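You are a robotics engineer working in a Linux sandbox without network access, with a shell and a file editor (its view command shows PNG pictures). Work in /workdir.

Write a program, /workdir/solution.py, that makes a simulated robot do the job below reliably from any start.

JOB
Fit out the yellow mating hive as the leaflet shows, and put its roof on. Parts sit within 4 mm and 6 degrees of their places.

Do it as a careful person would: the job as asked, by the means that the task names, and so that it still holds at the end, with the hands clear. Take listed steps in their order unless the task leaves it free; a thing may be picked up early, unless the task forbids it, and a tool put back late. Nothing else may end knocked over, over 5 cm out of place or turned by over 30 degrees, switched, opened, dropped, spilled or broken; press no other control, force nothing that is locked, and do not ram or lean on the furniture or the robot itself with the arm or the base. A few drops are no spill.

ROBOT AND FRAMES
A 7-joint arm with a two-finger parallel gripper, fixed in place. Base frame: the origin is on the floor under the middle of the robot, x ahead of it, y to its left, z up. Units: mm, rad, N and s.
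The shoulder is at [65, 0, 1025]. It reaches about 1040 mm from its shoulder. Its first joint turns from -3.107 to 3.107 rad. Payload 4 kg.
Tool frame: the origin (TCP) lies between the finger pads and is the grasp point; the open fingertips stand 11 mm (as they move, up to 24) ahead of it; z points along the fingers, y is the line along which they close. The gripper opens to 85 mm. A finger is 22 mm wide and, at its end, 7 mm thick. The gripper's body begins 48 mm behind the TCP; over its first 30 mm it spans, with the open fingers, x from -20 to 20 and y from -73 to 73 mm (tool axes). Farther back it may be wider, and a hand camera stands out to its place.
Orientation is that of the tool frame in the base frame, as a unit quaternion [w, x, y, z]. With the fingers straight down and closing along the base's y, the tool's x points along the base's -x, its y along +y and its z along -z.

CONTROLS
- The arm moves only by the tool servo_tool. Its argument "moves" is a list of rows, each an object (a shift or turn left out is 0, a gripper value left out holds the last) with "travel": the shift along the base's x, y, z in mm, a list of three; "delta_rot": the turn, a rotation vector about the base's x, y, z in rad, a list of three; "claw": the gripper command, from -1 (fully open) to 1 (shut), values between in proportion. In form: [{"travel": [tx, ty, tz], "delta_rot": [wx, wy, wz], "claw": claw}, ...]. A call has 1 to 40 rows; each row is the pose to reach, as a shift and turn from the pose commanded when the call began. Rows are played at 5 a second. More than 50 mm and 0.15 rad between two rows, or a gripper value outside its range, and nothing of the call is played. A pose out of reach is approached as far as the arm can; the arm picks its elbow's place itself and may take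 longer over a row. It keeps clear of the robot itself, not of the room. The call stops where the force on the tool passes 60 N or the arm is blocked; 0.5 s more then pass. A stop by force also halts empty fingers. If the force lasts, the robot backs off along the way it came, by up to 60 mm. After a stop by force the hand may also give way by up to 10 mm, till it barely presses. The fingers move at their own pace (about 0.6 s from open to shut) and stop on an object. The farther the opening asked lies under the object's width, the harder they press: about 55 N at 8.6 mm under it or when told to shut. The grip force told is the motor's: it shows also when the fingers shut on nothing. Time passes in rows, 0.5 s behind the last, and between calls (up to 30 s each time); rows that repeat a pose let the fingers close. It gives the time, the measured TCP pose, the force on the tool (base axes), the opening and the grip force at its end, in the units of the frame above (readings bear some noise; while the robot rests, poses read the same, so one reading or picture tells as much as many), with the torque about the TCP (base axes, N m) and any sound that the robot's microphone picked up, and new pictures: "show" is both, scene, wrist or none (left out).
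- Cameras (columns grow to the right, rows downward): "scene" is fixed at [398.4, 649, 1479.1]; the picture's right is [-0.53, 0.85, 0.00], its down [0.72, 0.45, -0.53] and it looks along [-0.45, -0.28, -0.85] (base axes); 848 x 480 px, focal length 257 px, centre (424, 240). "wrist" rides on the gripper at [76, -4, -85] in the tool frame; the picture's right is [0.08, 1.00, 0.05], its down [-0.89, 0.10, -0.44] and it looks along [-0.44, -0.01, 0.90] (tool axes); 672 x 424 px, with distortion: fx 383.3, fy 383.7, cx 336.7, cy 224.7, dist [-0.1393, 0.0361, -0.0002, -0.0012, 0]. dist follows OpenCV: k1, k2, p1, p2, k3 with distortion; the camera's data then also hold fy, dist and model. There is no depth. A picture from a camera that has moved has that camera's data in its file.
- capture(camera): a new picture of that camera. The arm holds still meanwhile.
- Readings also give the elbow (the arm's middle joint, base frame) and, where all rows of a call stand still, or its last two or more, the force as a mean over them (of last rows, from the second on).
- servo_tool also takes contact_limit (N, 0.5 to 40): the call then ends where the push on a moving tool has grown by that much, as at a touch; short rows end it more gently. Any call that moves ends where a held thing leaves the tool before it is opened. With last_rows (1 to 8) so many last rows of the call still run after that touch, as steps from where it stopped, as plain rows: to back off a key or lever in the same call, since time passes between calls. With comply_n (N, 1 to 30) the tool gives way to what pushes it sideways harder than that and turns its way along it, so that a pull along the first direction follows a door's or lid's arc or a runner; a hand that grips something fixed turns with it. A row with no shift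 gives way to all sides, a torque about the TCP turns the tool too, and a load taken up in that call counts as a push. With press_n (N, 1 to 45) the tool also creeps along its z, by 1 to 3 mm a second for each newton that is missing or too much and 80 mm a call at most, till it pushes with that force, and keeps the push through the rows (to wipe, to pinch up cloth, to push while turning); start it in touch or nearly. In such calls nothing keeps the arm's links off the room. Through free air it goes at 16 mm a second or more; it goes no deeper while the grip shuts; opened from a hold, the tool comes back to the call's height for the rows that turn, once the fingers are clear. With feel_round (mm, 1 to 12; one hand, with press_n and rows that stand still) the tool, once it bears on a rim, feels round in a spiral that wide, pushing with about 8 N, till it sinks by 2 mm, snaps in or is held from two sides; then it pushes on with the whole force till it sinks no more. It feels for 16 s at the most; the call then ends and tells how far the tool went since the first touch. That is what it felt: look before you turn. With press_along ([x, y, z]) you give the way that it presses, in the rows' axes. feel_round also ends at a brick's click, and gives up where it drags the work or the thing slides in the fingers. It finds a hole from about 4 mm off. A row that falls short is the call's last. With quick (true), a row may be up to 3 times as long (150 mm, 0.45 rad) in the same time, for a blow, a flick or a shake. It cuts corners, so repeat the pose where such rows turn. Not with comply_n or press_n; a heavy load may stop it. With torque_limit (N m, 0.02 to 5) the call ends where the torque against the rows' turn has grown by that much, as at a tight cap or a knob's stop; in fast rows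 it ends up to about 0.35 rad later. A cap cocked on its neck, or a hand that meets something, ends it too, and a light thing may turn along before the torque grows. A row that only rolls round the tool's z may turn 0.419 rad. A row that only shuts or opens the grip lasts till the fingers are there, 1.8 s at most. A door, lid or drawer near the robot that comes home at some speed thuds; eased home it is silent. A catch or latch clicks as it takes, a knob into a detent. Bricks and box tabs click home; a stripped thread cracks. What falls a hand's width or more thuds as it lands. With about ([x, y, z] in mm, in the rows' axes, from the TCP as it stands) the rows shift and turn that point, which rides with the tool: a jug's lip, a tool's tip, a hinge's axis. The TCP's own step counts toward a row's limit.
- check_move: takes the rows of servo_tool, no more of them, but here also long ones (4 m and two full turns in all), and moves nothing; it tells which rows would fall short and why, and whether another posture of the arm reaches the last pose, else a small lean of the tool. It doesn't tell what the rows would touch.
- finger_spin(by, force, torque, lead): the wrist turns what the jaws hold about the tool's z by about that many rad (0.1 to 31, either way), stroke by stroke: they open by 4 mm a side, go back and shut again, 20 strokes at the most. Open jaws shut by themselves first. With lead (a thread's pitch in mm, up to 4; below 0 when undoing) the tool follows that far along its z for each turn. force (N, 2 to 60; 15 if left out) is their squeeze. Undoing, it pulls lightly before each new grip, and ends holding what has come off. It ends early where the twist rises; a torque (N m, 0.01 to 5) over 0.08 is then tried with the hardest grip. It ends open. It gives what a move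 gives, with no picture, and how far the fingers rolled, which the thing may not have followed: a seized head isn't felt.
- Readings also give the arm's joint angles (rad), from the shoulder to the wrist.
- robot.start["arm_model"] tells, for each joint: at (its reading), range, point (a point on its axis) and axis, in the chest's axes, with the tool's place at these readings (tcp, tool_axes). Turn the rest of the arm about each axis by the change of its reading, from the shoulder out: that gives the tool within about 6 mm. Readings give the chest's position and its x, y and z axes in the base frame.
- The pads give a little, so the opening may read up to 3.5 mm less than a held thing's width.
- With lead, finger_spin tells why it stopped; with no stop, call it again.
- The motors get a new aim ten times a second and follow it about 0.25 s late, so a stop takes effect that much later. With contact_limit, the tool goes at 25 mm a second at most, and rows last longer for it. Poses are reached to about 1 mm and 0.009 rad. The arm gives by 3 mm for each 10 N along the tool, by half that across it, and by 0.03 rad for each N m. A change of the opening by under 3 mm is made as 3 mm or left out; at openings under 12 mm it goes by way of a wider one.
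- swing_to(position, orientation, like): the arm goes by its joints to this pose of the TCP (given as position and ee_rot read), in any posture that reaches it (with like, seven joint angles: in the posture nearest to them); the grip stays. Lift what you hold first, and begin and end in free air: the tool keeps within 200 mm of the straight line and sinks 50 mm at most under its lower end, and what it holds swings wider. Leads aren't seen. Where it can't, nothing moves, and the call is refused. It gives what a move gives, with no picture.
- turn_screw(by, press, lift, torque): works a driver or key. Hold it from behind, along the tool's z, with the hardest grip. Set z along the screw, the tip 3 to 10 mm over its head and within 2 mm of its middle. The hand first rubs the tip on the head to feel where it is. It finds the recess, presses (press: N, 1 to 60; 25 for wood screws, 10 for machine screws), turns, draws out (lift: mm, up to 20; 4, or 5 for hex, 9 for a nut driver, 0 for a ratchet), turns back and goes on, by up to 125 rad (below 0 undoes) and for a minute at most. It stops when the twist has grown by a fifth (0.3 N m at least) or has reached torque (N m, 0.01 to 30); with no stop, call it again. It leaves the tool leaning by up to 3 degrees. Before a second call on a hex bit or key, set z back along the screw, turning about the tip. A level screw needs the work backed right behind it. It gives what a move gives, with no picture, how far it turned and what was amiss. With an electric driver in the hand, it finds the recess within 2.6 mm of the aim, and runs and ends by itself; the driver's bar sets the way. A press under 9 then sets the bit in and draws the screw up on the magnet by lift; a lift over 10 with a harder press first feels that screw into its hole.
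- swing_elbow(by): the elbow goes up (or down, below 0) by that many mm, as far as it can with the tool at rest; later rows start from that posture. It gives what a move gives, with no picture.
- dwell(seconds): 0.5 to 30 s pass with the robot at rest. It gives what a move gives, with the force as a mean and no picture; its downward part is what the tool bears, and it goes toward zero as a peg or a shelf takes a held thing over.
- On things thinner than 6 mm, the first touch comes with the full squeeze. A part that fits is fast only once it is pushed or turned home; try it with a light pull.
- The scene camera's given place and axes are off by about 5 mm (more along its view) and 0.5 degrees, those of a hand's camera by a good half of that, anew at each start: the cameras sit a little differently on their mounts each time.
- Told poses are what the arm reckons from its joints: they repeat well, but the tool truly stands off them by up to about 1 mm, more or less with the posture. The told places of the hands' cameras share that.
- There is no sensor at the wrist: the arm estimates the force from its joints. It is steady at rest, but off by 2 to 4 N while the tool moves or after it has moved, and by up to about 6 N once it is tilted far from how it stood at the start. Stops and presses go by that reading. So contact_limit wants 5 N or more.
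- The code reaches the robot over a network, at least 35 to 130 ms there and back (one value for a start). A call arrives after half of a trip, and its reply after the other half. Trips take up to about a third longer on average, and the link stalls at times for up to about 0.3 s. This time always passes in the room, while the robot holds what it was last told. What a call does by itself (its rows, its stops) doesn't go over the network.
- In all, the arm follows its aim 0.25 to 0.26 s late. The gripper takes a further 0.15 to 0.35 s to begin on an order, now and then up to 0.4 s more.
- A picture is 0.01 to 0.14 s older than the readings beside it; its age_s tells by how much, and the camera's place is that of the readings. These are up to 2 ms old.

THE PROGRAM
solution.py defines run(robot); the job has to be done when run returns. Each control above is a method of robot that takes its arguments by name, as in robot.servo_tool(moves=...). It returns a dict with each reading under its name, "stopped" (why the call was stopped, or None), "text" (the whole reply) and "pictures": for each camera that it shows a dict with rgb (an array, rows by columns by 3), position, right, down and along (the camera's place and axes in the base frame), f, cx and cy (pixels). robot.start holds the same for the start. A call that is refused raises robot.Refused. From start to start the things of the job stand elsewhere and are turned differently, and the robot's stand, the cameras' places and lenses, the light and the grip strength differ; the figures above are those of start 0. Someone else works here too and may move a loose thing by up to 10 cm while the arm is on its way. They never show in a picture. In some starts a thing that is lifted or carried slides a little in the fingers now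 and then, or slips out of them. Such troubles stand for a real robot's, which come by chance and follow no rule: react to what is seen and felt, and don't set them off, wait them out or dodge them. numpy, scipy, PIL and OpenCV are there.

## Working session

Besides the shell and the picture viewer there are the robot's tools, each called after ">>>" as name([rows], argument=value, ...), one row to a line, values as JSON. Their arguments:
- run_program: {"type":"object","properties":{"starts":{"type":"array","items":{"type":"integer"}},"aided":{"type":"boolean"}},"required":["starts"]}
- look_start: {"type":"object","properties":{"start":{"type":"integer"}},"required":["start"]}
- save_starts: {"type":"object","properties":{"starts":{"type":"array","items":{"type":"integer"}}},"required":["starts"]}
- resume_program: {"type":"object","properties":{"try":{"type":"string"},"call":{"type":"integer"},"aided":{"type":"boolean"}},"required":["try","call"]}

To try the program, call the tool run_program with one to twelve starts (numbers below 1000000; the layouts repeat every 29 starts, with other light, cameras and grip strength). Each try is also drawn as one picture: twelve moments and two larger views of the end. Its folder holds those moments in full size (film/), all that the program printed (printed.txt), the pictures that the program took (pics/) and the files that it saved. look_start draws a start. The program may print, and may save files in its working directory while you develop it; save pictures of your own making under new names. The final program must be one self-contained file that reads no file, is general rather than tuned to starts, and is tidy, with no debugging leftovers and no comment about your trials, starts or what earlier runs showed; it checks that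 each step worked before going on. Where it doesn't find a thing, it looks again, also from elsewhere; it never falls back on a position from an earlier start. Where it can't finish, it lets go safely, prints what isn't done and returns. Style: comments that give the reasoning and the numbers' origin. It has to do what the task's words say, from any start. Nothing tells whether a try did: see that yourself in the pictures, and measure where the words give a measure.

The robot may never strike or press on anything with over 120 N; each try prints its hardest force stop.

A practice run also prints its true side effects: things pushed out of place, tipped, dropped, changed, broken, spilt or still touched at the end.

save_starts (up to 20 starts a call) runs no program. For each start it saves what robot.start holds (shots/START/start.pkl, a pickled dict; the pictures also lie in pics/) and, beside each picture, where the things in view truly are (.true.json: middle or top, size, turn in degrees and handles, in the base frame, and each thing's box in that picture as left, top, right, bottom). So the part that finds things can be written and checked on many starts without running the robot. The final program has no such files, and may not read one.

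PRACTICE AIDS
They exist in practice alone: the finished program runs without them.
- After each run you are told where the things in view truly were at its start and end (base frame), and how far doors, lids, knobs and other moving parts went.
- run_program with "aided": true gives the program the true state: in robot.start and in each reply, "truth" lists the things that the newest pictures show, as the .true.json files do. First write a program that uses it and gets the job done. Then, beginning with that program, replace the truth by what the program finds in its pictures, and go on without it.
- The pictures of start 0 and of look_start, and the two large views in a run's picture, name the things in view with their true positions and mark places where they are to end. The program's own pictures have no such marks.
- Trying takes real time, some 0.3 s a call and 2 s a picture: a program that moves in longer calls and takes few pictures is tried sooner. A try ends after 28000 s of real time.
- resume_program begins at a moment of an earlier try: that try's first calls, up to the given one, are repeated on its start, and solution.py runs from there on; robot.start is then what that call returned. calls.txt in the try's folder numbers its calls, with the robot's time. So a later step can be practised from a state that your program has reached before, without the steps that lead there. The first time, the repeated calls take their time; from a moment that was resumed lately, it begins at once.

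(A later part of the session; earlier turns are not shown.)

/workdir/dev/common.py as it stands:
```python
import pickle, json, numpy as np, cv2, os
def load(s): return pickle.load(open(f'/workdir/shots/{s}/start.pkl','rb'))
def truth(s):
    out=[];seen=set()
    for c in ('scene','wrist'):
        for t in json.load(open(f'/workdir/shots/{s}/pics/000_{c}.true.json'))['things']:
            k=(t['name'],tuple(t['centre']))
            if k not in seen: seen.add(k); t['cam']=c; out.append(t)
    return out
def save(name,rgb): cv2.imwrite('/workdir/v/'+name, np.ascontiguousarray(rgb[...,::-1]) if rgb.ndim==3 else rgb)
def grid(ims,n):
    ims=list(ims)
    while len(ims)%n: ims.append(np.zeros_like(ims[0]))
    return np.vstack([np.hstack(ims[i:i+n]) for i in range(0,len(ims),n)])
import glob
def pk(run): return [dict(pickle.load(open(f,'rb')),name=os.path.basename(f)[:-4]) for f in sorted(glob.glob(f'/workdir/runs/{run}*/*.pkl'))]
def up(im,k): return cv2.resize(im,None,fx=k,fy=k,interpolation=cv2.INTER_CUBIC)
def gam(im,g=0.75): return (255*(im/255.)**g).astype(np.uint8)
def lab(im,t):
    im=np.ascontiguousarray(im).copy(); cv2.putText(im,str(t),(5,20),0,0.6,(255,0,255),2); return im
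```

```bash
cd /workdir && cat src/e_arm.py src/f_plan.py
```

```text
# -------------------------------------------------------------------------------------- arm

class Trouble(Exception):
    """A step did not work; the message tells what was seen or felt."""


DOWNWARD = pose(axes=np.diag([1.0, -1, -1]))     # fingers down, the camera on the side of +x
MAST = np.array([-115, 174])      # the robot's own mast, from the shoulder
MAST_ROOM = 85                    # the radii of the mast and of a link, and a little air
ROBOT = Shape([(span(70), span(70), (-300, 70)), (span(35, MAST[0]), span(35, MAST[1]), (-300, 900))])


def bent(roll, bend):
    """The rotation of a pair of joints: about the link, then across it."""
    c, s, C, S = np.cos(roll), np.sin(roll), np.cos(bend), np.sin(bend)
    return np.array([[c * C, -s, c * S], [s * C, c, s * S], [-S, 0, C]])


def pointing(direction, near):
    """Roll and bend that point a link, with the roll within a quarter turn of near."""
    roll, bend = np.arctan2(direction[1], direction[0]), np.arctan2(np.hypot(*direction[:2]), direction[2])
    return (roll, bend) if abs(wrap(roll - near)) < np.pi / 2 else (wrap(roll + np.pi), -bend)


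def mast_room(elbows, wrist):
    """The air between the links and the mast, whose head is 50 mm wider, for each of the elbows."""
    along = np.linspace(0, 1, 12)[:, None, None]
    links = np.vstack([along * elbows, elbows + along * (wrist - elbows)])
    return (np.linalg.norm(links[..., :2] - MAST, axis=2) - np.clip(links[..., 2] - 330, 0, 50)).min(0) - MAST_ROOM


class Arm:
    """Moves the tool, and tells which poses are in reach with the elbow up."""

    def __init__(self, robot):
        self.robot = robot
        self.read(robot.start)
        self.aim = self.T
        model = robot.start['arm_model']
        chest = pose(robot.start['chest position'], np.array(robot.start['chest axes']).T)
        joints = apply(chest, model['point'])
        self.shoulder = np.append(joints[0][:2], joints[1][2])
        self.upper = np.linalg.norm(joints[3] - joints[1])
        self.lower = np.linalg.norm(joints[5] - joints[3])
        self.hand = np.linalg.norm(apply(chest, model['tcp']) - joints[5])
        self.limits = np.array(model['range'])[:, 1]
        self.stretch = self.upper + self.lower - 8     # leaves the elbow bent by 0.3 rad

    def read(self, reply):
        self.reply = reply
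        self.T = pose(reply['position'], Rotation.from_quat(np.roll(reply['ee_rot'], -1)).as_matrix())
        self.opening = reply['grip_width']
        self.angles = np.array(reply['joint angles'])

    def bearing(self, place):
        return np.arctan2(place[1] - self.shoulder[1], place[0] - self.shoulder[0])

    def wrist(self, T):
        return T[:3, 3] - self.hand * T[:3, 2] - self.shoulder

    def elbow(self, T):
        """The elbow, from the shoulder, as high as the mast allows; and the room left there."""
        wrist = self.wrist(T)
        far, ahead = min(np.linalg.norm(wrist), self.stretch), unit(wrist)
        part = (far ** 2 + self.upper ** 2 - self.lower ** 2) / (2 * far)
        right = unit(np.cross(ahead, Z)) * np.sqrt(max(self.upper ** 2 - part ** 2, 1))
        swivel = np.arange(0, 0.95, 0.1)[:, None]
        elbows = part * ahead + np.cos(swivel) * np.cross(right, ahead) + np.sin(swivel) * right
        room = mast_room(elbows, wrist)
        best = np.minimum(room, 25).argmax()
        return elbows[best], room[best]

    def joints(self, T):
        wrist, elbow = self.wrist(T), self.elbow(T)[0]
        first = pointing(elbow, np.arctan2(wrist[1], wrist[0]))
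        forearm = unit(wrist - elbow) @ bent(*first)
        second = np.arctan2(forearm[1], forearm[0]), np.arccos(forearm[2])
        R = bent(*first) @ bent(*second)
        third = pointing(T[:3, 2] @ R, 0)
        x = -T[:3, 0] @ R @ bent(*third)
        return np.array([*first, *second, *third, np.arctan2(x[1], x[0])]) * (1, 1, -1, 1, -1, 1, -1)

    def tool(self, q):
        upper = bent(q[0], q[1])
        lower = upper @ bent(-q[2], q[3])
        R = lower @ bent(-q[4], q[5]) @ bent(np.pi - q[6], 0)
        return pose(self.shoulder + self.upper * upper[:, 2] + self.lower * lower[:, 2] + self.hand * R[:, 2], R)

    def slack(self, T):
        """How far a pose is from the arm's nearest limit, in mm (0.01 rad count as 1 mm); below
        0 it is out of reach. A straight wrist counts as a limit, as the joints flip there."""
        wrist = self.wrist(T)
        reach = min(self.stretch - np.linalg.norm(wrist), np.linalg.norm(wrist[:2]) - 170)
        if reach < 0:
            return reach
        q = self.joints(T)
        joints = (self.limits - abs(q) - (0.2, 0.2, 0.2, 0.08, 0.2, 0.05, 0.2)).min()
        return min(reach, 2 * self.elbow(T)[1], 100 * joints, 100 * (abs(q[5]) - 0.2))

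    def drawn_in(self, T):
        """The pose, drawn level toward the shoulder as far as the arm's reach asks for."""
        for _ in range(30):
            wrist = self.wrist(T)
            if np.linalg.norm(wrist) < self.stretch and self.joints(T)[5] < self.limits[5] - 0.05:
                break
            T = moved(T, -10 * unit(wrist * [1, 1, 0]))
        return T

    def swing(self, angles):
        """Goes to a posture with all joints turning evenly. Left to itself the arm lets its elbow
        drift sideways until it meets the mast; this way the posture is known at all times. Short
        stretches keep the tool as near the straight line as swing_to demands."""
        if mast_room(self.upper * bent(*self.angles[:2])[:, 2], self.wrist(self.T)) < 5:
            self.line(turn(-0.13 * Z, self.shoulder) @ self.aim)      # close to the mast swing_to balks
        count = int(abs(angles - self.angles).max() / 1.3) + 1
        for q in np.linspace(self.angles, angles, count + 1)[1:]:
            T = self.tool(q)
            quaternion = np.roll(Rotation.from_matrix(T[:3, :3]).as_quat(), 1)
            with contextlib.suppress(self.robot.Refused):
                self.read(self.robot.swing_to(position=T[:3, 3].tolist(), orientation=quaternion.tolist(),
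                                              like=q.tolist()))
                if self.arrived(T):
                    continue
            for between in np.linspace(self.angles, q, 5)[1:]:
                self.move(self.tool(between))

    def arrived(self, T):
        """Rows count from the last aim; after a stop or a shortfall, from where the tool got to."""
        shift, rotation = difference(self.T, T)
        done = not self.reply['stopped'] and np.linalg.norm(shift) < 6 and np.linalg.norm(rotation) < 0.05
        self.aim = T if done and 'out of reach' not in self.reply['text'] else self.T
        if 'left the tool' in self.reply['text']:
            raise Trouble('the part has slipped out of the fingers')
        return done

    def line(self, T, pace=20, **options):
        """Goes straight to a pose, by at most pace mm a row. Tells whether it got there."""
        start = self.aim
        shift, rotation = difference(start, T)
        count = int(max(np.linalg.norm(shift) / pace, np.linalg.norm(rotation) / 0.1)) + 1
        for shares in np.array_split(np.arange(1, count + 1) / count, (count + 39) // 40):
            poses = [moved(start, share * shift, share * rotation) for share in shares]
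            rows = [{'travel': travel.tolist(), 'delta_rot': turning.tolist()}
                    for travel, turning in (difference(self.aim, T) for T in poses)]
            self.read(self.robot.servo_tool(moves=rows, **options))
            if not self.arrived(poses[-1]):
                if "on the row's line" in self.reply['text']:
                    share = difference(start, self.T)[0] @ shift / max(shift @ shift, 1)
                    self.aim = moved(start, share * shift, share * rotation)
                return False
        return True

    def move(self, T, pace=20, **options):
        if not self.line(T, pace, **options):
            raise Trouble(self.reply['stopped'] or 'the arm fell short of its aim')

    def grip(self, opening):
        self.read(self.robot.servo_tool(moves=[{'claw': float(np.clip(1 - 2 * opening / WIDEST, -1, 1))}]))
        self.arrived(self.aim)


# --------------------------------------------------------------------------------- planning

BACK_OFF = 45       # the fingers come in and draw back along their axis by this much
HOVER = 25          # the air under a part where its free travel begins and ends

# Where a part is taken from above: the closing axis, the width and top of what is gripped, how
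# far down the fingers may reach, and the places along it.
HANDLES = {'excluder': (X, 3, 97, 26, (0, -15, 15, -30, 30)), 'feeder': (Y, 12, 92, 22, (0,)),
           'frame': (X, 22, 88, 11, (0, -15, 15, -30, 30)), 'crown board': (Y, 18, 19, 12.3, (0, -20, 20)),
           'roof': (Y, 22, 53, 16, (0, -20, 20))}

# A grip: the tool's pose in the part's frame, the width held, what speaks against it, and whether
# the pads lie flat on the part. One that is not firm only serves to lay the part down elsewhere.
Grip = namedtuple('Grip', 'T width cost firm')
# Where a part goes: the thing that takes it (or none) and its pose in that thing's frame (or the
# base's); the length of the way in; the height under which it is past every edge that could catch
# it; its play along its x and y; and the height from which it has to sink in by itself.
Seat = namedtuple('Seat', 'holder T depth home play drop', defaults=(0, 6, (0, 0), 0))


def grips_of(kind, size):
    def both_ways(axis, width, tip, lean, cost, skew=(0, 0, 0)):
        ahead = turn(lean * axis)[:3, :3] @ -Z
        place = tip - tip_ahead(size * width) * ahead
        return [Grip(turn(skew, tip) @ pose(place, np.column_stack([np.cross(s * axis, ahead), s * axis, ahead])),
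                     size * width, cost + 100 * np.linalg.norm(skew), not any(skew)) for s in SIDES]

    grips = []
    if kind == 'slide':
        # By the knob, with the pads 1.5 mm off the plate: only this grip clears the hive.
        for lean in np.radians((-22, -15, -10, -5, 0, 10, 20, 30, 40, 50, 60, 75, 90, 110, 130)):
            off = 1.5 * size + 1.5 + PAD * abs(np.cos(lean)) + 19 * max(-lean, 0)
            grips += both_ways(X, 16, size * (75 - 7 * np.cos(lean)) * Z - off * Y, lean,
                               max(10 * (lean - 0.2), 60 * (0.2 - lean)))
        # By its edges from behind, when it lies on the knob; in a far or tight spot also askew.
        # Tilted sideways, the higher finger has to come first, or the plate tips away under it.
        for lean in -np.radians(np.arange(15, 130, 10)):
            ahead = turn(lean * X)[:3, :3] @ -Z
            for height in (70, 54, 38):
                grips += both_ways(X, 44, size * height * Z + (height / 10 + 1) * ahead, lean, (70 - height) / 2)
            for s in SIDES if lean < -1 else ():
                grips += both_ways(X, 51, size * (76 * Z + 9.7 * ahead) - 3 * s * X, lean, 20, 0.2 * s * Z)
                for height in (70, 60, 50):
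                    grips += both_ways(X, 51, size * height * Z + 6 * ahead, lean, (70 - height) / 2, 0.25 * s * Y)
        return grips
    axis, width, top, depth, places = HANDLES[kind]
    for lean, place in itertools.product(np.radians(np.arange(-42, 43, 7)), places):
        sunk = size * depth - PAD * abs(np.sin(lean))
        tip = (size * top - sunk) * Z + (place + np.tan(lean) * sunk / 2) * np.cross(Z, axis)
        grips += both_ways(axis, width, tip, lean, 60 * abs(lean) + abs(place))
    return grips


def seat_pose(seat):
    return seat.holder.T @ seat.T if seat.holder else seat.T


def misfit(part, seats):
    """How far a part is from the nearest of its seats, as a share of the 4 mm and 6 degrees that
    are allowed. The heights of all its corners count too, as they tell of an edge that is caught."""
    def share(seated):
        angle = np.linalg.norm(difference(seated.T, part.T)[1])
        return max(np.linalg.norm(part.middle - seated.middle) / 4, np.degrees(angle) / 6,
                   abs(part.heights - seated.heights).max() / 4.5)

    return min(share(part.at(seat_pose(seat))) for seat in seats)


class Planner:
    """Chooses grips, viewpoints and routes that are in reach and touch nothing."""

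    def __init__(self, arm, scene, mount):
        self.arm, self.scene, self.mount = arm, scene, mount
        self.held = self.grip = None      # the part in the fingers, and how they hold it

    def hand(self, T, opening, pads=True):
        return Thing('hand', hand_shape(round(opening, 1), tuple(self.mount[:3, 3]), pads), T)

    def room(self, body, part):
        """The least distance from a body to any thing other than the part."""
        return min(body.gap(thing) for thing in self.scene.things if thing is not part)

    def opening(self, part, T, width):
        """How wide the fingers can stand round a part, and the room that is left then."""
        for extra in (24, 16, 10, 6, 3.5):
            room = self.room(self.hand(T, width + extra), part)
            if room > extra / 4:
                break
        return width + extra, room + extra / 2

    def merit(self, part, seat, grip):
        """How well a grip suits a part in a seat and on its way out; -inf if not at all."""
        tool = moved(seat_pose(seat) @ grip.T, seat.drop * Z)
        poses = moved(tool, (seat.depth - seat.drop + HOVER) * Z), tool @ pose(-BACK_OFF * Z), tool
        slack = 40 if grip.firm or not seat.holder else -1
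        for T in poses:
            slack = min(slack, self.arm.slack(T))
            if slack < 0:
                return -np.inf
        body = min(self.room(self.hand(T, grip.width + 12, pads=False), part) for T in poses)
        # A skewed grip is the last resort, and may use up the margin that the hand's boxes have.
        if body < (1 if grip.firm else -5) or np.ptp([self.arm.joints(T) for T in poses], axis=0).max() > 1.4:
            return -np.inf
        fingers = min(self.opening(part, tool, grip.width)[1],
                      self.hand(tool, grip.width).heights.min() - self.scene.table)
        if fingers < 1:
            return -np.inf
        # At the end of its reach the arm cannot lift straight up, so the part may brush past something.
        top = moved(tool, (self.ceiling(part) + 15 - part.at(tool @ inverse(grip.T)).heights.min()) * Z)
        drawn = self.arm.drawn_in(top)
        if drawn is not top and any(self.room(part.at(T @ inverse(grip.T)), part) < -2
                                    for T in np.linspace(poses[0], drawn, 6)):
            return -np.inf
        return 8 * np.sqrt(slack) + 3 * min(body, 12) + 4 * min(fingers, 10) - 30 * (1 + tool[2, 2]) - grip.cost

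    def present_seat(self, part):
        """Where a part is now. It is out of there when it has 12 mm of air to everything."""
        others = [thing for thing in self.scene.things if thing is not part and thing.found]
        for depth in range(0, 130, 5):
            raised = part.at(moved(part.T, (depth + HOVER - 8) * Z))
            if all(raised.gap(other) > 12 for other in others):
                break
        return Seat(None, part.T, depth, 10, (1, 1))

    def choose(self, part, stages, spare):
        """The grip and the seat for a part's next move. The first of the stages lists the seats
        in which it is to end. Where no one grip suits both ends of the way, it goes by a seat of
        the next stage, and so on, and is taken anew there. Grips in spare have failed before."""
        grips = grips_of(part.kind, self.scene.size)
        here = self.present_seat(part)
        taking = np.array([self.merit(part, here, grip) - 25 * sum(np.allclose(grip.T, T) for T in spare)
                           for grip in grips])
        onward = None      # for each grip, the best merit of the rest of the way
        for seats in filter(None, stages):
            merits = np.array([[self.merit(part, seat, grip) for grip in grips] for seat in seats])
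            if onward is not None:
                merits += (merits + onward).max(1, keepdims=True)
            seat, grip = np.unravel_index((merits + taking).argmax(), merits.shape)
            if merits[seat, grip] + taking[grip] > -np.inf:
                return grips[grip], seats[seat]
            onward = merits.max(0)
        raise Trouble(f'no grip on the {part.kind} is in reach')

    def bodies(self, T):
        """The hand at a pose, with what it holds."""
        hand = self.hand(T, round(self.arm.opening))
        return [hand, self.held.at(T @ inverse(self.grip.T))] if self.held else [hand]

    def ceiling(self, part):
        """The top of the tallest loose thing other than the part. Above that height the way stays
        free even if someone moves a thing."""
        tops = [thing.heights.max() for thing in self.scene.things if thing.kind in MODELS and thing is not part]
        return max([self.scene.table + RIM] + tops)

    def headroom(self, T):
        return min(body.heights.min() for body in self.bodies(T)) - self.ceiling(self.held)

    def aloft(self, T):
        fixed = [thing for thing in self.scene.things if thing.kind not in MODELS]
        return self.headroom(T) > 8 and all(body.gap(thing) > 0 for body in self.bodies(T) for thing in fixed)

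    def above(self, T, air=15):
        return self.arm.drawn_in(moved(T, max(air - self.headroom(T), 0) * Z))

    def route(self, goal):
        """Postures that lead to a pose aloft, if need be by a detour upward and inward."""
        arm = self.arm
        for rise, inward in ((0, 0), (40, 0), (80, 40), (130, 80), (190, 140)):
            detour = [self.above(moved(T, -inward * level(arm.bearing(T[:3, 3]))), 15 + rise) for T in (arm.T, goal)]
            stops = [arm.angles] + [arm.joints(T) for T in detour if rise and arm.slack(T) > -10] + [arm.joints(goal)]
            if all(self.aloft(arm.tool(q)) for a, b in zip(stops, stops[1:]) for q in np.linspace(a, b, 20)[1:]):
                return stops[1:]
        raise Trouble('the arm has no free way there')

    def sighting(self, eye, direction, spin):
        """The tool's pose with the camera at eye. The direction shows a little above the
        picture's middle, clear of the fingers."""
        gaze = self.mount[:3, :3] @ unit(np.array([0, -0.13, 1]))
        T = turn(swing(-Z, direction)) @ turn(spin * Z) @ DOWNWARD @ turn(swing(gaze, Z))
        return moved(T, eye - T[:3, :3] @ self.mount[:3, 3])

    def viewpoint(self, thing, wanted):
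        """A pose aloft that shows a thing, as nearly as may be from the wanted side."""
        others = [other for other in self.scene.things if other is not thing]
        points = apply(thing.T, thing.shape.points[::7] + thing.shape.out[::7])
        rated = []
        for pitch, azimuth in itertools.product((0.15, 0.45, 0.75), np.arange(12) * np.pi / 6):
            side = np.cos(pitch) * Z + np.sin(pitch) * level(azimuth)
            # The camera is 110 mm behind the fingertips, and these stay above everything.
            distance = max(150 + thing.shape.radius, (self.ceiling(None) + 150 - thing.middle[2]) / side[2])
            eye = thing.middle + distance * side
            hidden = np.any([other.hides(eye, points) for other in others], axis=0).mean()
            for spin in np.arange(8) * np.pi / 4:
                T = self.sighting(eye, -side, spin)
                if self.arm.slack(T) > 0:
                    way = abs(self.arm.joints(T) - self.arm.angles).max()
                    rated.append((unit(wanted) @ side - 0.5 * hidden - 0.03 * way - 0.2 * T[2, 2], T))
        for _, T in sorted(rated, key=lambda pair: -pair[0]):
            if self.aloft(moved(T, -7 * Z)):
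                return T
        raise Trouble(f'no viewpoint of the {thing.kind} is in reach')

    def lookouts(self, T, thing, view):
        """Poses on both sides of T from which a thing shows best past the part in the hand."""
        view, points = copy.copy(view), apply(thing.T, thing.shape.points[::5])

        def shown(T):
            view.T = T @ self.mount
            return view.sees(points, self.bodies(T)).mean()

        for s in SIDES:
            poses = [self.above(moved(T, (T[:3, :3] @ (x, s * y, 0)) * (1, 1, 0)), air)
                     for x, y, air in itertools.product((0, -70, 70), (140, 190, 240), (30, 90))]
            poses = [T for T in poses if self.arm.slack(T) > -5 and self.aloft(T)]
            if poses:
                yield max(poses, key=shown)

    def clearings(self, part, itself):
        """Seats on the bare bench for a part, lying as it does now but turned any way."""
        places = [(a + b) / 2 for a, b in itertools.combinations_with_replacement(self.scene.bench, 2)]
        others = [thing for thing in self.scene.things if thing is not itself]
        if part.heights.min() > self.scene.table + 4:
            return []

        def laid_at(place, yaw=0):
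            return moved(turn(yaw * Z, part.middle) @ part.T, (place - part.middle) * (1, 1, 0))

        def freedom(place):
            far = np.linalg.norm((place - self.arm.shoulder)[:2])     # the hand can lean most at mid reach
            return min([90] + [part.at(laid_at(place)).gap(other) for other in others]) - 0.2 * abs(far - 620)

        chosen = []
        for place in sorted(places, key=freedom, reverse=True):
            if len(chosen) < 5 and all(np.linalg.norm(place - other) > 90 for other in chosen):
                chosen.append(place)
        poses = [laid_at(place, yaw) for place in chosen for yaw in np.arange(12) * np.pi / 6]
        return [Seat(None, T) for T in poses if all(part.at(T).gap(other) > 15 for other in others)]
```

```bash
cd /workdir && cat src/g_job.py; cat dev/wrap.py; cat dev/lg.sh; cat dev/ed.py
```

```text
# -------------------------------------------------------------------------------------- job

# Survey pictures: bearing and distance of the camera from the shoulder, and its outward lean.
# Together they take in all that the arm can reach between its right and its mast.
SURVEY = ((1.57, 510, 0.25), (1.13, 420, 0.42), (0.61, 420, 0.42), (0.09, 420, 0.42), (-0.44, 420, 0.42))
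ORDER = ('excluder', 'feeder', 'frame', 'frame', 'frame', 'slide', 'crown board', 'roof')
ATTEMPTS = 10           # for each part; every move and every fresh look is one
TOUCH, BUMP = 6, 14     # N: the force reading wanders by 4 N, and by more on long or tilting moves
# Spreads of a held part in the tool's axes: the play of the fingers; how well it is known where
# they took it; and how far it may have slid and turned between them.
SETTLING, TAKING = (0.3, 1, 0.3, 0.012, 0.003, 0.012), (1.8, 0.1, 1.8, 0.001, 0.01, 0.001)
SLIDING = (7, 0.1, 7, 0.001, 0.12, 0.001)
# Offsets at which a part is tried in its seat, in units of its play.
FEELING = ((0, 0), (0, 0), (0, 1), (0, -1), (1, 0), (-1, 0), (1, 1), (-1, -1), (1, -1), (-1, 1), (0, 2), (0, -2),
           (2, 0), (-2, 0))


class Job:
    def __init__(self, robot):
        self.robot, self.arm, self.scene = robot, Arm(robot), Scene()
        self.vantages = itertools.cycle(((0, 0), (0.1, 170), (0.3, 60), (0, 200)))
        self.view = View(robot.start['pictures']['wrist'], [], [])
        self.plan = Planner(self.arm, self.scene, inverse(self.arm.T) @ self.view.told)

    def picture(self):
        plan = self.plan
        view = self.view = View(self.robot.capture(camera='wrist')['pictures']['wrist'], [], self.scene.things)
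        self.arm.T = view.told @ inverse(plan.mount)       # newer than the last reading
        view.T, view.hand = view.told @ self.scene.mount_error, plan.bodies(self.arm.T)
        if plan.held:
            plan.held.T = self.arm.T @ inverse(plan.grip.T)
        return view

    def rise(self):
        if self.plan.headroom(self.arm.aim) < 10:
            self.arm.move(self.plan.above(self.arm.aim), contact_limit=BUMP)

    def travel(self, T):
        self.rise()
        top = self.plan.above(T)
        for angles in self.plan.route(top):
            self.arm.swing(angles)
        if abs(top - T).max() > 1:
            self.arm.move(T, contact_limit=BUMP)

    def picture_from(self, T):
        self.travel(T)
        return self.picture()

    def look_at(self, thing, side):
        return self.picture_from(self.plan.viewpoint(thing, side))

    def survey(self):
        """Pictures of the whole bench. Each survey is taken from other places than the last, as
        one thing may hide another."""
        shift, reach = next(self.vantages)
        views = []
        for bearing, far, lean in SURVEY:
            outward = level(bearing - shift)
            eye = self.arm.shoulder + (far + reach) * outward + (250 - reach / 2) * Z
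            views.append(self.picture_from(self.plan.sighting(eye, (lean - reach / 900) * outward - Z, bearing - shift)))
        return views

    def measure(self):
        """Finds the bench and the things, and calibrates the camera on them."""
        scene, arm = self.scene, self.arm
        views = self.survey()
        scene.begin(views)
        for kind in list(RESTS)[1:]:
            scene.find([scene.make(kind, pose()) for _ in range(3 if kind == 'frame' else 1)], views)
            if kind in ('crown board', 'hive', 'slide'):
                scene.calibrate(views, (4, 3, 2))
        scene.find_leaflet(views)
        scene.things.append(Thing('robot', ROBOT, pose(arm.shoulder)))
        # Only with the hand turned and tilted does an error of the mount differ from a shift of the things.
        hive = self.hive
        if not hive.found:
            raise Trouble('the hive was not found')
        for spin in (-1.6, 0, 1.6):
            T = standing(hive.middle, arm.bearing(hive.middle) + spin) @ DOWNWARD
            views.append(self.picture_from(self.plan.above(T, 80)))
            scene.align(views[-1])
        scene.calibrate(views, (5, 3, 2, 2))
        scene.find_loose(views)
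        scene.bench = [thing.middle for thing in scene.things if thing.kind in MODELS and thing.found]
        if min(support(outlines([view], hive)) for view in views[-3:]) < 0.5:
            raise Trouble('the hive does not show at one place in all pictures')

    def take_stock(self):
        """Clears the hand, and finds anew all that is not yet fitted."""
        self.put_back()
        self.rise()
        self.arm.grip(WIDEST)
        self.scene.find_loose(self.survey())

    @property
    def hive(self):
        return self.scene.all('hive')[0]

    def seats(self, holder, place, depth, home, play, drop=0, yaws=(0, np.pi)):
        size = self.scene.size
        return [Seat(holder, standing(size * np.array(place), yaw), size * depth, size * home, play, drop)
                for yaw in yaws]

    def take(self, part, grip, views):
        """Grips a part and lifts it clear."""
        arm, plan = self.arm, self.plan
        opening = plan.opening(part, part.T @ grip.T, grip.width)[0]
        arm.grip(opening)
        self.scene.refit(part, views + [self.picture_from(part.T @ grip.T @ pose(-BACK_OFF * Z))])
        goal, self.origin = part.T @ grip.T, plan.present_seat(part)
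        arm.move(goal @ pose(-0.7 * BACK_OFF * Z), contact_limit=BUMP)
        arm.line(goal, 3, contact_limit=TOUCH)
        short = np.linalg.norm(difference(arm.T, goal)[0])
        if short < 3:
            arm.grip(0)
        # The pads give by up to 3.5 mm, and a skewed part turns square to them.
        if short >= 3 or not (-4.5 if grip.firm else -11) < arm.opening - grip.width < 2:
            felt = f'stopped {short:.0f} mm short of' if short >= 3 else f'shut to {arm.opening} mm on'
            self.withdraw(opening)
            raise Trouble(f'the fingers {felt} the {part.kind}')
        # The pads have centred and squared the part; its other three freedoms stay as they were.
        shift, rotation = difference(pose(), inverse(goal) @ arm.T)
        self.taken = grip.T @ moved(pose(), shift * (1, 0, 1), rotation * Y)
        plan.held, plan.grip = part, grip._replace(T=self.taken)
        arm.move(moved(arm.aim, (self.origin.depth + HOVER) * Z), contact_limit=25)

    def check_hold(self, view):
        """Measures how the part sits in the fingers. If it slides at all, it is mostly downward, as
        it is turned now or was on its way. Where the picture tells nothing, the last measure stands."""
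        plan, tool = self.plan, self.arm.T
        T = tool @ inverse(self.taken)
        up = T[:3, :3] @ self.origin.T[2, :3]
        ups = unit(np.linspace(Z, up, 1 if up[2] > 0.9 else 4))
        trials = [(moved(T, -sink * up), (SETTLING, TAKING, SETTLING), 0.045 * np.sqrt(sink))
                  for sink, up in [(0, Z), *itertools.product((3, 5, 7, 10, 13), ups)]]
        trials += [(start, (SETTLING, SLIDING, SETTLING), 0.25) for start in (plan.held.T, moved(T, -7 * Z))]
        best_fit(plan.held, [view], trials, tool @ pose(12 * Z))
        if support(outlines([view], plan.held)) > SURE:
            plan.grip = plan.grip._replace(T=inverse(plan.held.T) @ tool)

    def put(self, seat):
        """Lowers the held part into a seat until it bears there, and lets go. Where it is caught
        on the way, it is lifted a little, looked at again and tried a little to one side."""
        arm, plan, part = self.arm, self.plan, self.plan.held
        wide = part.kind in ('crown board', 'roof')       # these hide the hive below them

        def over(height, offset=(0, 0)):
            return moved(seat_pose(seat) @ pose((*offset, 0)) @ plan.grip.T, height * Z)

        def look():
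            if seat.holder:
                self.check_hold(self.picture())
                if not wide:
                    self.scene.refit(seat.holder, [self.view])

        if wide and seat.holder:
            self.scene.refit(seat.holder, [self.picture_from(T) for T in plan.lookouts(over(0), seat.holder, self.view)])
        aside = (0, -4 if part.kind == 'slide' and seat.holder is self.hive else 0)    # off the wall
        self.travel(plan.above(over(seat.depth + HOVER, aside)))
        look()
        height = seat.depth
        arm.move(over(height + 8, aside), contact_limit=BUMP)
        for offset in np.array(FEELING) * seat.play:
            look()
            if arm.line(over(height + 4, offset), 2, contact_limit=TOUCH):
                arm.line(over(-12, offset), 2, contact_limit=TOUCH)
            height = arm.T[2, 3] - over(0)[2, 3]
            if height < -10:
                raise Trouble(f'nothing bears the {part.kind} at its place')
            if height < seat.home:
                part.T = seat_pose(seat)
                return self.withdraw(min(plan.opening(part, arm.T, plan.grip.width)[0], arm.opening + 11))
            arm.move(moved(arm.aim, 7 * Z), 3)
        raise Trouble(f'the {part.kind} stops {height:.0f} mm above its place')

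    def withdraw(self, opening):
        """Opens the fingers as far as given, and takes them out along their axis."""
        self.plan.held = None
        self.arm.grip(opening)
        self.arm.line(self.arm.aim @ pose(-BACK_OFF * Z), contact_limit=BUMP)
        self.rise()
        self.arm.grip(WIDEST)

    def put_back(self):
        """Sets a held part down where it came from, or else on the bare bench, or else on whatever
        is below it. One that has slipped out is thought to lie under the hand."""
        arm, plan, part = self.arm, self.plan, self.plan.held
        if not part:
            return
        seats = [seat for seat in plan.clearings(part.at(self.origin.T), part)
                 if plan.merit(part, seat, plan.grip) > -np.inf]
        for seat in [self.origin, *seats[:2], None]:
            with contextlib.suppress(Trouble):
                arm.grip(0)
                part.T = arm.T @ inverse(plan.grip.T)
                fall = (self.scene.table - part.heights.min()) * Z
                if arm.opening < plan.grip.width / 2:
                    plan.held, part.T, part.found = None, moved(part.T, fall), False
                elif seat:
                    self.put(seat)
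                else:
                    arm.line(moved(arm.aim, fall), contact_limit=TOUCH)
                    part.T = arm.T @ inverse(plan.grip.T)
                    self.withdraw(arm.opening + 11)
            if not plan.held:
                return
        raise Trouble(f'the {part.kind} cannot be set down')

    def inspect(self, thing, twist):
        """Looks at a thing from two sides, and at the hive if the thing is on it. If it does not
        show, it is looked at from two other sides. Gives the views."""
        fitted = thing.gap(self.hive) < 2
        axes = (self.hive if fitted else thing).T[:3, :3] * [[1], [1], [0]]
        front = -1.3 * Y * (thing.kind in ('slide', 'roof'))      # from there the hive's entrance shows
        for turned, least in ((twist, SURE), (twist + 0.7, FAINT + 0.05)):
            views = [self.look_at(thing, 1.3 * Z + apply(turn(s * turned * Z), axes @ (front + s * X))) for s in SIDES]
            with contextlib.suppress(Trouble):
                if fitted:
                    self.scene.refit(self.hive, views, least)
                if self.scene.refit(thing, views, least):
                    return views
        thing.found = False
        raise Trouble(f'the {thing.kind} was not found')

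    def install(self, kind, seats, slots=()):
        """Gets a part into one of its seats, and ends only when it has been seen there."""
        plan, tried, troubles, troubled = self.plan, [], 0, False
        for _ in range(ATTEMPTS):
            try:
                if troubled:
                    self.take_stock()
                part = min((thing for thing in self.scene.all(kind) if not thing.holder),
                           key=lambda thing: misfit(thing, seats))
                views = self.inspect(part, -0.4 * (troubles % 3 == 2))
                if misfit(part, seats) < 0.9:
                    part.holder = self.hive
                    return
                grip, seat = plan.choose(part, [seats, slots] + 2 * [plan.clearings(part, part)], tried)
                if seat.holder not in (None, self.hive):
                    self.inspect(seat.holder, 0)      # it may be out of view once the part is held
                tried.append(grip.T)
                self.take(part, grip, views)
                self.put(seat)
                troubled = False
            except Trouble as trouble:
                print(f'Looking again, as {trouble}.')
                troubles, troubled = troubles + 1, True
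        raise Trouble(f'the {kind} could not be brought to its place')

    def stand_clear(self):
        self.put_back()
        self.travel(self.plan.above(self.arm.aim, 120))

    def work(self):
        try:
            self.measure()
        except Trouble:
            self.measure()
        hive, block = self.hive, self.scene.all('block')[0]
        self.install('excluder', self.seats(hive, (GROOVE, 0, FLOOR), RIM - FLOOR, 22, (1, 1.5)))
        self.install('feeder', self.seats(hive, (68, 0, FLOOR), RIM - FLOOR, 15, (2, 2)))
        for x in NOTCHES:
            self.install('frame', self.seats(hive, (x, 0, NOTCH - 78), RIM - NOTCH + 78, 8.3, (1, 1), drop=7))
        slots = [seat for y, yaw in ((SHORT_SLOT, 0), (5, np.pi / 2), (42, np.pi / 2), (80, np.pi / 2))
                 for seat in self.seats(block, (0, y, SLOT_FLOOR), SLOT_TOP - SLOT_FLOOR, 13, (1, 0.5), 6, (yaw, yaw + np.pi))]
        self.install('slide', self.seats(hive, (ENTRANCE, -WALL - GUIDE_GAP / 2, FLOOR), GUIDE_TOP - FLOOR, 18, (1.5, 0.8), 8, [0]),
                     slots)
        self.install('crown board', self.seats(hive, (0, 0, LEDGE), RIM - LEDGE, 2.3, (1.5, 1.5)))
        self.install('roof', self.seats(hive, (0, 0, 102), RIM - 102, 5, (1.5, 1.5)))


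def run(robot):
    job = Job(robot)
    try:
        job.work()
        print('The hive is fitted out and has its roof on.')
    except (Trouble, robot.Refused) as trouble:
        fitted = [thing.kind for thing in job.scene.things if thing.holder]
        print(f'Not done, as {trouble}. Still to be fitted: {", ".join(ORDER[len(fitted):])}.')
    with contextlib.suppress(Trouble, robot.Refused):
        job.stand_clear()


# ---- development wrapper
import pickle, time, traceback, sys
np.set_printoptions(suppress=True, precision=1, linewidth=220, sign=' ')
_log = None; _n = [0]; _job = [None]; _truth = [None]
def L(*a): print(*a, file=_log, flush=True)
def D(A, B):
    s, r = difference(pose(), inverse(A) @ B); return '[%.1f %.1f %.1f | %.1f %.1f %.1f]' % (*s, *np.degrees(r))
NAMES={'hive':'hive body','roof':'hive roof','crown board':'crown board','frame':'wax frame','stand':'frame stand','feeder':'fondant feeder','excluder':'queen excluder','block':'slotted block','slide':'entrance slide','leaflet':'mating hive leaflet'}
def _err(t):
    Ls = [o for o in _truth[0] or [] if o['name'] == NAMES.get(t.kind)]
    if not Ls: return ''
    m = t.middle; o = min(Ls, key=lambda o: np.linalg.norm(o['centre'] - m)); per = 360 if t.kind in ('hive', 'block', 'leaflet') else 180
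    return 'ERR %.1f,%.1f,%.1f/%.1f tilt %s' % (*(m - o['centre']), (np.degrees(yaw_of(t.T)) - o['yaw'] + per / 2) % per - per / 2, o.get('tilt'))
class _Proxy:
    def __init__(s, r): s._r = r; s.start = r.start; s.Refused = r.Refused
    def __getattr__(s, k):
        f = getattr(s._r, k)
        def g(**kw):
            r = f(**kw); _n[0] += 1
            if k == 'capture': _truth[0] = r.get('truth')
            return r
        return g
def _patch(cls, name):
    def deco(f):
        old = getattr(cls, name); setattr(cls, name, lambda self, *a, **k: f(old, self, *a, **k))
    return deco
@_patch(Arm, 'arrived')
def _(old, s, T):
    sh, ro = difference(T, s.T); snd = [l for l in s.reply['text'].split('\n') if l.split(':')[0] not in ('time','position','ee_rot','force','wrist_torque','grip_width','gripper_force','joint angles','elbow','chest position','chest axes','truth','mean force','stops so far',"joints allow a turn about the tool's z of")]
    L('   #%d t%.0f' % (_n[0], s.reply['time']), sys._getframe(2).f_code.co_name, s.T[:3, 3].round(), 'e', sh, ro * 1000, 'F', s.reply['force'], 'w', s.opening, *[x.replace('the force on the tool changed by as much as was asked','TOUCH').split("; the commanded")[0][:200] for x in snd]); return old(s, T)
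@_patch(View, '__init__')
def _(old, s, p, *a):
    old(s, p, *a); s.n = _n[0]; s.meta = {k: v for k, v in p.items() if k != 'rgb'}
_bf = best_fit; _fits = []
def best_fit(thing, views, trials, frame):
    T0 = thing.T; _bf(thing, views, trials, frame); M = pose(thing.shape.middle); r = ['%.2f(%.0f)' % (shows(l.view, thing), l.weight.sum()) for l in outlines(views, thing)]
    L('  fit%d' % len(_fits), thing.kind, sys._getframe(1).f_code.co_name[0] + '.' + sys._getframe(2).f_code.co_name, [v.n for v in views], *r, D(T0 @ M, thing.T @ M), _err(thing))
    S = _job[0].scene
    _fits.append(dict(kind=thing.kind, T0=T0, T=thing.T, trials=trials, frame=frame, size=S.size, table=S.table, r=r, others=[(t.kind, t.T) for t in S.things if t is not thing and t.kind in MODELS], views=[(v.n, v.meta, v.T, [(h.shape.lo, h.shape.hi, h.T) for h in v.hand if h.shape is not thing.shape]) for v in views], truth=_truth[0]))
def _trace(cls, name):
    @_patch(cls, name)
    def _(old, s, *a, **k):
        L(name.upper(), *[x.kind for x in a if isinstance(x, Thing)], *[x for x in a if isinstance(x, str)], 'cpu %.0f' % time.process_time())
        return old(s, *a, **k)
for _k in ('take', 'put', 'withdraw', 'take_stock', 'put_back', 'install'):
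    if hasattr(Job, _k): _trace(Job, _k)
@_patch(Trouble, '__init__')
def _(old, s, *a): old(s, *a); L('TROUBLE', *a)
@_patch(Job, '__init__')
def _(old, s, r): _job[0] = s; old(s, r)
@_patch(Job, 'measure')
def _(old, s, *a):
    r = old(s, *a); S = s.scene
    L('MEASURED table %.1f size %.4f (%.1f) mount' % (S.table, S.size, S.size * 224), D(pose(), S.mount_error), *['\n   %s %s %.0f %s' % (t.kind, t.middle, np.degrees(yaw_of(t.T)), _err(t)) for t in S.things]); return r
@_patch(Planner, 'choose')
def _(old, s, part, *a):
    g, seat = old(s, part, *a)
    L('  choose %.0f+%.0f' % (s.merit(part, s.present_seat(part), g), s.merit(part, seat, g)), g.T[:3, 3], 'lean %.0f w %.0f' % (np.degrees(np.arccos(-g.T[2, 2])), g.width), g.firm, seat.holder and seat.holder.kind)
    return g, seat
@_patch(Scene, 'find')
def _(old, s, things, views):
    T = [t.middle for t in things]; r = old(s, things, views)
    L('  find', things[0].kind, all(t.found for t in things), *['%.2f %s%s' % (support(outlines(views, t)), t.middle, ' moved %.0f' % min(np.linalg.norm(t.middle - m) for m in T) if T[0][2] > 300 else '') for t in things]); return r
@_patch(Job, 'check_hold')
def _(old, s, v):
    G = s.plan.grip.T; old(s, v); L('  hold', D(G, s.plan.grip.T), 'total', D(s.taken, s.plan.grip.T))
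@_patch(Arm, 'line')
def _(old, s, T, pace=20, **k):
    r = old(s, T, pace, **k); f = sys._getframe(2)
    if f.f_code.co_name == 'put' and (not r or T[2, 3] < f.f_locals['over'](-2)[2, 3]): L('  height %.1f' % (s.T[2, 3] - f.f_locals['over'](0)[2, 3]), f.f_locals['offset'])
    return r
@_patch(Job, 'inspect')
def _(old, s, part, *a):
    r = old(s, part, *a)
    if part.gap(s.hive) < 2: L('  seen', part.kind, D(s.hive.T, part.T), '/k', apply(inverse(s.hive.T), part.T[:3, 3]) / s.scene.size)
    return r
_run = run
def run(robot):
    global _log
    _log = open('log.txt', 'w'); t0 = time.time()
    pickle.dump(robot.start, open('start.pickle', 'wb'))
    try: _run(_Proxy(robot))
    except Exception: L(traceback.format_exc()); print('CRASH')
    L('END real %.0f cpu %.0f calls %d' % (time.time() - t0, time.process_time(), _n[0]))
    pickle.dump(_fits, open('fits.pickle', 'wb'))
#!/bin/sh
# short summary of runs: lg.sh 016
for d in /workdir/runs/$1_*; do echo "== $(basename $d)"; python3 - $d <<'P'
import sys,re
out=[]
for l in open(sys.argv[1]+'/log.txt'):
    l=l.strip()
    if l.startswith('fit'): last=re.sub(r' \[[^]]*\]| tilt.*','',l)
    if l.startswith('INSTALL'): out.append('|'+l.split()[1][:5])
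    elif l.startswith('choose') and 'lean' in l: out.append('>%s(%s,%s)'%(l.split()[-1][:1],l.split()[1],l.split('lean')[1].split()[0]))
    elif l.startswith('height'): out.append('t'+l.split()[1])
    elif 'TOUCH' in l: pass
    elif l.startswith('TROUBLE'): out.append('!!'+(last if 'not show' in l else l[8:60])+'!!')
    elif l.startswith('#') and not re.search(r'w [\d.]+$',l): out.append('<'+l.split(' w ')[1][:90]+'>')
    elif l.startswith('hold'):
        v=[float(x) for x in re.findall(r'-?[\d.]+',l)][:6]
        if max(map(abs,v[:3]))>1.8 or max(map(abs,v[3:]))>1.5: out.append('hold'+l.split(']')[0][4:]+']')
    elif l.startswith('find') and ('False' in l or re.search(r'moved \d\d',l)): out.append(re.sub(r' \[[^]]*\]','',l))
    elif l.startswith('END') or 'Error' in l: out.append(l)
print(*out)
P
done
def sub(f,a,b):
    f='/workdir/'+f; s=open(f).read(); assert s.count(a)==1,(f,a,s.count(a)); open(f,'w').write(s.replace(a,b))
def between(f,a,b,new):
    f='/workdir/'+f; s=open(f).read(); assert s.count(a)==1,(f,a,s.count(a)); i=s.index(a); j=s.index(b,i) if b else len(s); open(f,'w').write(s[:i]+new+s[j:])
```

```bash
cd /workdir && cat dev/lib.py dev/show.py; ls runs | tail -15; ls runs/019_start58; cat runs/019_start58/calls.txt | sed -n 25,50p | cut -c1-200
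```

```text
import glob as _g
from common import *
for _f in sorted(_g.glob('/workdir/src/*.py')): exec(compile(open(_f).read(),_f,'exec'))
np.set_printoptions(suppress=True,precision=2,linewidth=220)
def tool_of(p): return pose(p['tcp'],Rotation.from_quat(np.roll(p['q'],-1)).as_matrix())
def view_of(p,things=()):
    T=tool_of(p); lens=apply(inverse(T),p['position']) if 'scene' not in p['name'] else np.array([80,0,-83.])
    v=View(p,[Thing('hand',hand_shape(p['grip'],tuple(lens)),T)],things); v.rgb=p['rgb']; v.name=p['name']; return v
def truth_of(P):
    out={}
    for p in P:
        for t in p['truth'] or []:
            L=out.setdefault(t['name'],[])
            if all(np.linalg.norm(np.subtract(t['centre'],o['centre']))>8 for o in L): L.append(t)
    return out
def overlay(v,things,k=1.0,col=(0,255,255)):
    im=up(gam(v.rgb),k)
    for t in things:
        for l in outlines([v],t):
            w,o=l.match(2)
            for q,ww,oo in zip(l.pixels,w/l.weight,o): cv2.circle(im,tuple(np.round(((q+.5)*k-.5)*16).astype(int).tolist()),14,col if ww*np.exp(-.5*oo*oo)>.35 else (255,0,255),-1,cv2.LINE_AA,4)
    return im
RUNS=['012_start%d'%s for s in range(29,39)]+['011_start%d'%s for s in (10,15,18)]

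NAMES={'hive':'hive body','roof':'hive roof','crown board':'crown board','frame':'wax frame','stand':'frame stand','feeder':'fondant feeder','excluder':'queen excluder','block':'slotted block','slide':'entrance slide','leaflet':'mating hive leaflet'}
def err(t,T):
    L=T.get(NAMES[t.kind])
    if not L: return '?'
    m=t.middle; o=min(L,key=lambda o:np.linalg.norm(o['centre']-m)); per=360 if t.kind in ('hive','block','leaflet') else 180
    return '%.0f,%.0f,%.0f/%.0f'%(*(m-o['centre']),(np.degrees(yaw_of(t.T))-o['yaw']+per/2)%per-per/2)
def crop(v,t,k=5,h=56,things=None,out=400,at=None):
    im=overlay(v,things or [t],k); c=((v.project(t.middle if at is None else at)+.5)*k).astype(int); c=np.clip(c,0,im.shape[1::-1]); im=cv2.copyMakeBorder(im,*[h*k]*4,0)
    return cv2.resize(im[c[1]:c[1]+2*h*k,c[0]:c[0]+2*h*k],(out,out),interpolation=cv2.INTER_AREA)
class FakeRobot:
    def __init__(s,start): s.start=start
def true_scene(s):
    L={}
    for q in (s,s+29):
        if q<40:
            for t in truth(q):
                if q==s or t['name'] not in L or L[t['name']][0]['q']==q: t['q']=q; L.setdefault(t['name'],[]).append(t)
    h=L['hive body'][0]; S=Scene(); S.table=h['foot_top_z'][0]; S.size=k=h['size'][0]/224
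    def add(kind,t,rest=pose()):
        th=S.make(kind,standing((0,0,S.table),np.radians(t['yaw']))@pose(rest[:3,3]*k,rest[:3,:3])); th.T=moved(th.T,(t['centre']-th.middle)*[1,1,0]); S.things.append(th); return th
    for kind in ('hive','roof','crown board','feeder'): add(kind,L[NAMES[kind]][0])
    F=[add('frame',t,pose((0,0,21))) for t in L['wax frame']]
    S.things.append(S.make('stand',standing((*np.mean([f.middle[:2] for f in F],0),S.table),yaw_of(F[0].T))))
    e=add('excluder',L['queen excluder'][0],pose((0,0,6))); S.things.append(S.make('block',S.within(e,(0,-42.5,-6))))
    t=L['entrance slide'][0]; add('slide',t,RESTS['slide'][t['tilt']>85][0])
    if 'mating hive leaflet' in L:
        t=L['mating hive leaflet'][0]
        S.things.append(Thing('leaflet',Shape([(span(245), (0.72 * z - 40, 185), (z, z + 29)) for z in range(0, 290, 29)]),standing((*t['centre'][:2],S.table),np.radians(t['yaw']))@pose((0,30-t['size'][1]/2,0))))
    st=load(s); a=Arm(FakeRobot(st)); w=st['pictures']['wrist']
    return S,Planner(a,S,inverse(a.T)@pose(w['position'],square(np.column_stack([w['right'],w['down'],w['along']]))))
def run_dir(r): return _g.glob(f'/workdir/runs/{r.split("_")[0].zfill(3)}_start{r.split("_")[1]}')[0]
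def pic(r,n):
    d=run_dir(r); f=sorted(_g.glob(d+'/pics/*_wrist.png'),key=lambda p:int(os.path.basename(p).split('_')[0]))[1+captures(r).index(n)][:-4]
    m=json.load(open(f+'.json')); m['rgb']=cv2.imread(f+'.png')[...,::-1]; return m
def load_fit(r,i):
    f=pickle.load(open(run_dir(r)+'/fits.pickle','rb'))[i]; S=Scene(); S.size=f['size']; S.table=f['table']
    S.things+=[S.make(*o) for o in f['others']]; t=S.make(f['kind'],f['T']); S.things.append(t); V=[]
    for n,meta,T,hands in f['views']:
        p=dict(meta,rgb=pic(r,n)['rgb']); v=View(p,[Thing('hand',Shape([list(zip(a,b)) for a,b in zip(lo,hi)]),H) for lo,hi,H in hands],S.things); v.T=T; v.rgb=p['rgb']; V.append(v)
    return f,S,t,V
def D(A,B):
    s,r=difference(pose(),inverse(A)@B); return '[%.1f %.1f %.1f | %.1f %.1f %.1f]'%(*s,*np.degrees(r))
def captures(r): return [int(l.split()[0]) for l in open(run_dir(r)+'/calls.txt') if 'capture' in l]
def first_views(r,things,count=5):
    f=run_dir(r)+'/start.pickle'; st=pickle.load(open(f,'rb')) if os.path.exists(f) else load(int(r.split('_')[1])); a=Arm(FakeRobot(st)); mount=inverse(a.T)@View(st['pictures']['wrist'],[],[]).told; V=[]
    for n in captures(r)[:count]:
        p=pic(r,n); v=View(p,[],things); v.hand=[Thing('hand',hand_shape(85,tuple(mount[:3,3])),v.told@inverse(mount))]; v.rgb=p['rgb']; V.append(v)
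    return V
# show.py run_start:fit[:zoom[:view]] ...   raw | after
from lib import *
import sys
rows=[]
for a in sys.argv[1:]:
    r,i,*z=a.split(':'); f,S,t,V=load_fit(r,int(i)); v=V[int(z[1]) if len(z)>1 else -1]; m=t.middle
    if z and z[0]:
        h=int(z[0]); k=max(1,round(200/h)); c=lambda L: crop(v,t,k,h,L,340,m)
    else: c=lambda L: overlay(v,L,1.0)
    after=c([t]); raw=c([t.at(pose((0,0,9999)))])
    rows+=[lab(raw,a),after]
save('a.png',grid(rows,4 if z and z[0] else 2))
018_start7
018_start8
018_start9
019_start58
019_start60
019_start63
019_start65
019_start66
019_start68
019_start69
019_start70
019_start71
019_start72
019_start73
019_start74
calls.txt
film
film.png
fits.pickle
log.txt
pics
printed.txt
solution.py
start.pickle
25 76.5 s capture
26 80.1 s swing_to
27 80.2 s capture
28 82.4 s servo_tool
29 85.5 s swing_to
30 86.7 s servo_tool
31 86.7 s capture
32 88.1 s servo_tool
33 90.8 s servo_tool
34 92.1 s servo_tool
35 94.4 s servo_tool
36 98.2 s servo_tool
37 100.1 s swing_to
38 100.9 s servo_tool
39 102.4 s servo_tool
40 105.1 s swing_to
41 105.2 s capture
42 107.2 s swing_to
43 107.2 s capture
44 109.2 s swing_to
45 109.3 s capture
46 111.5 s swing_to
47 111.5 s capture
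48 113.6 s swing_to
49 113.7 s capture
50 118.9 s swing_to
```

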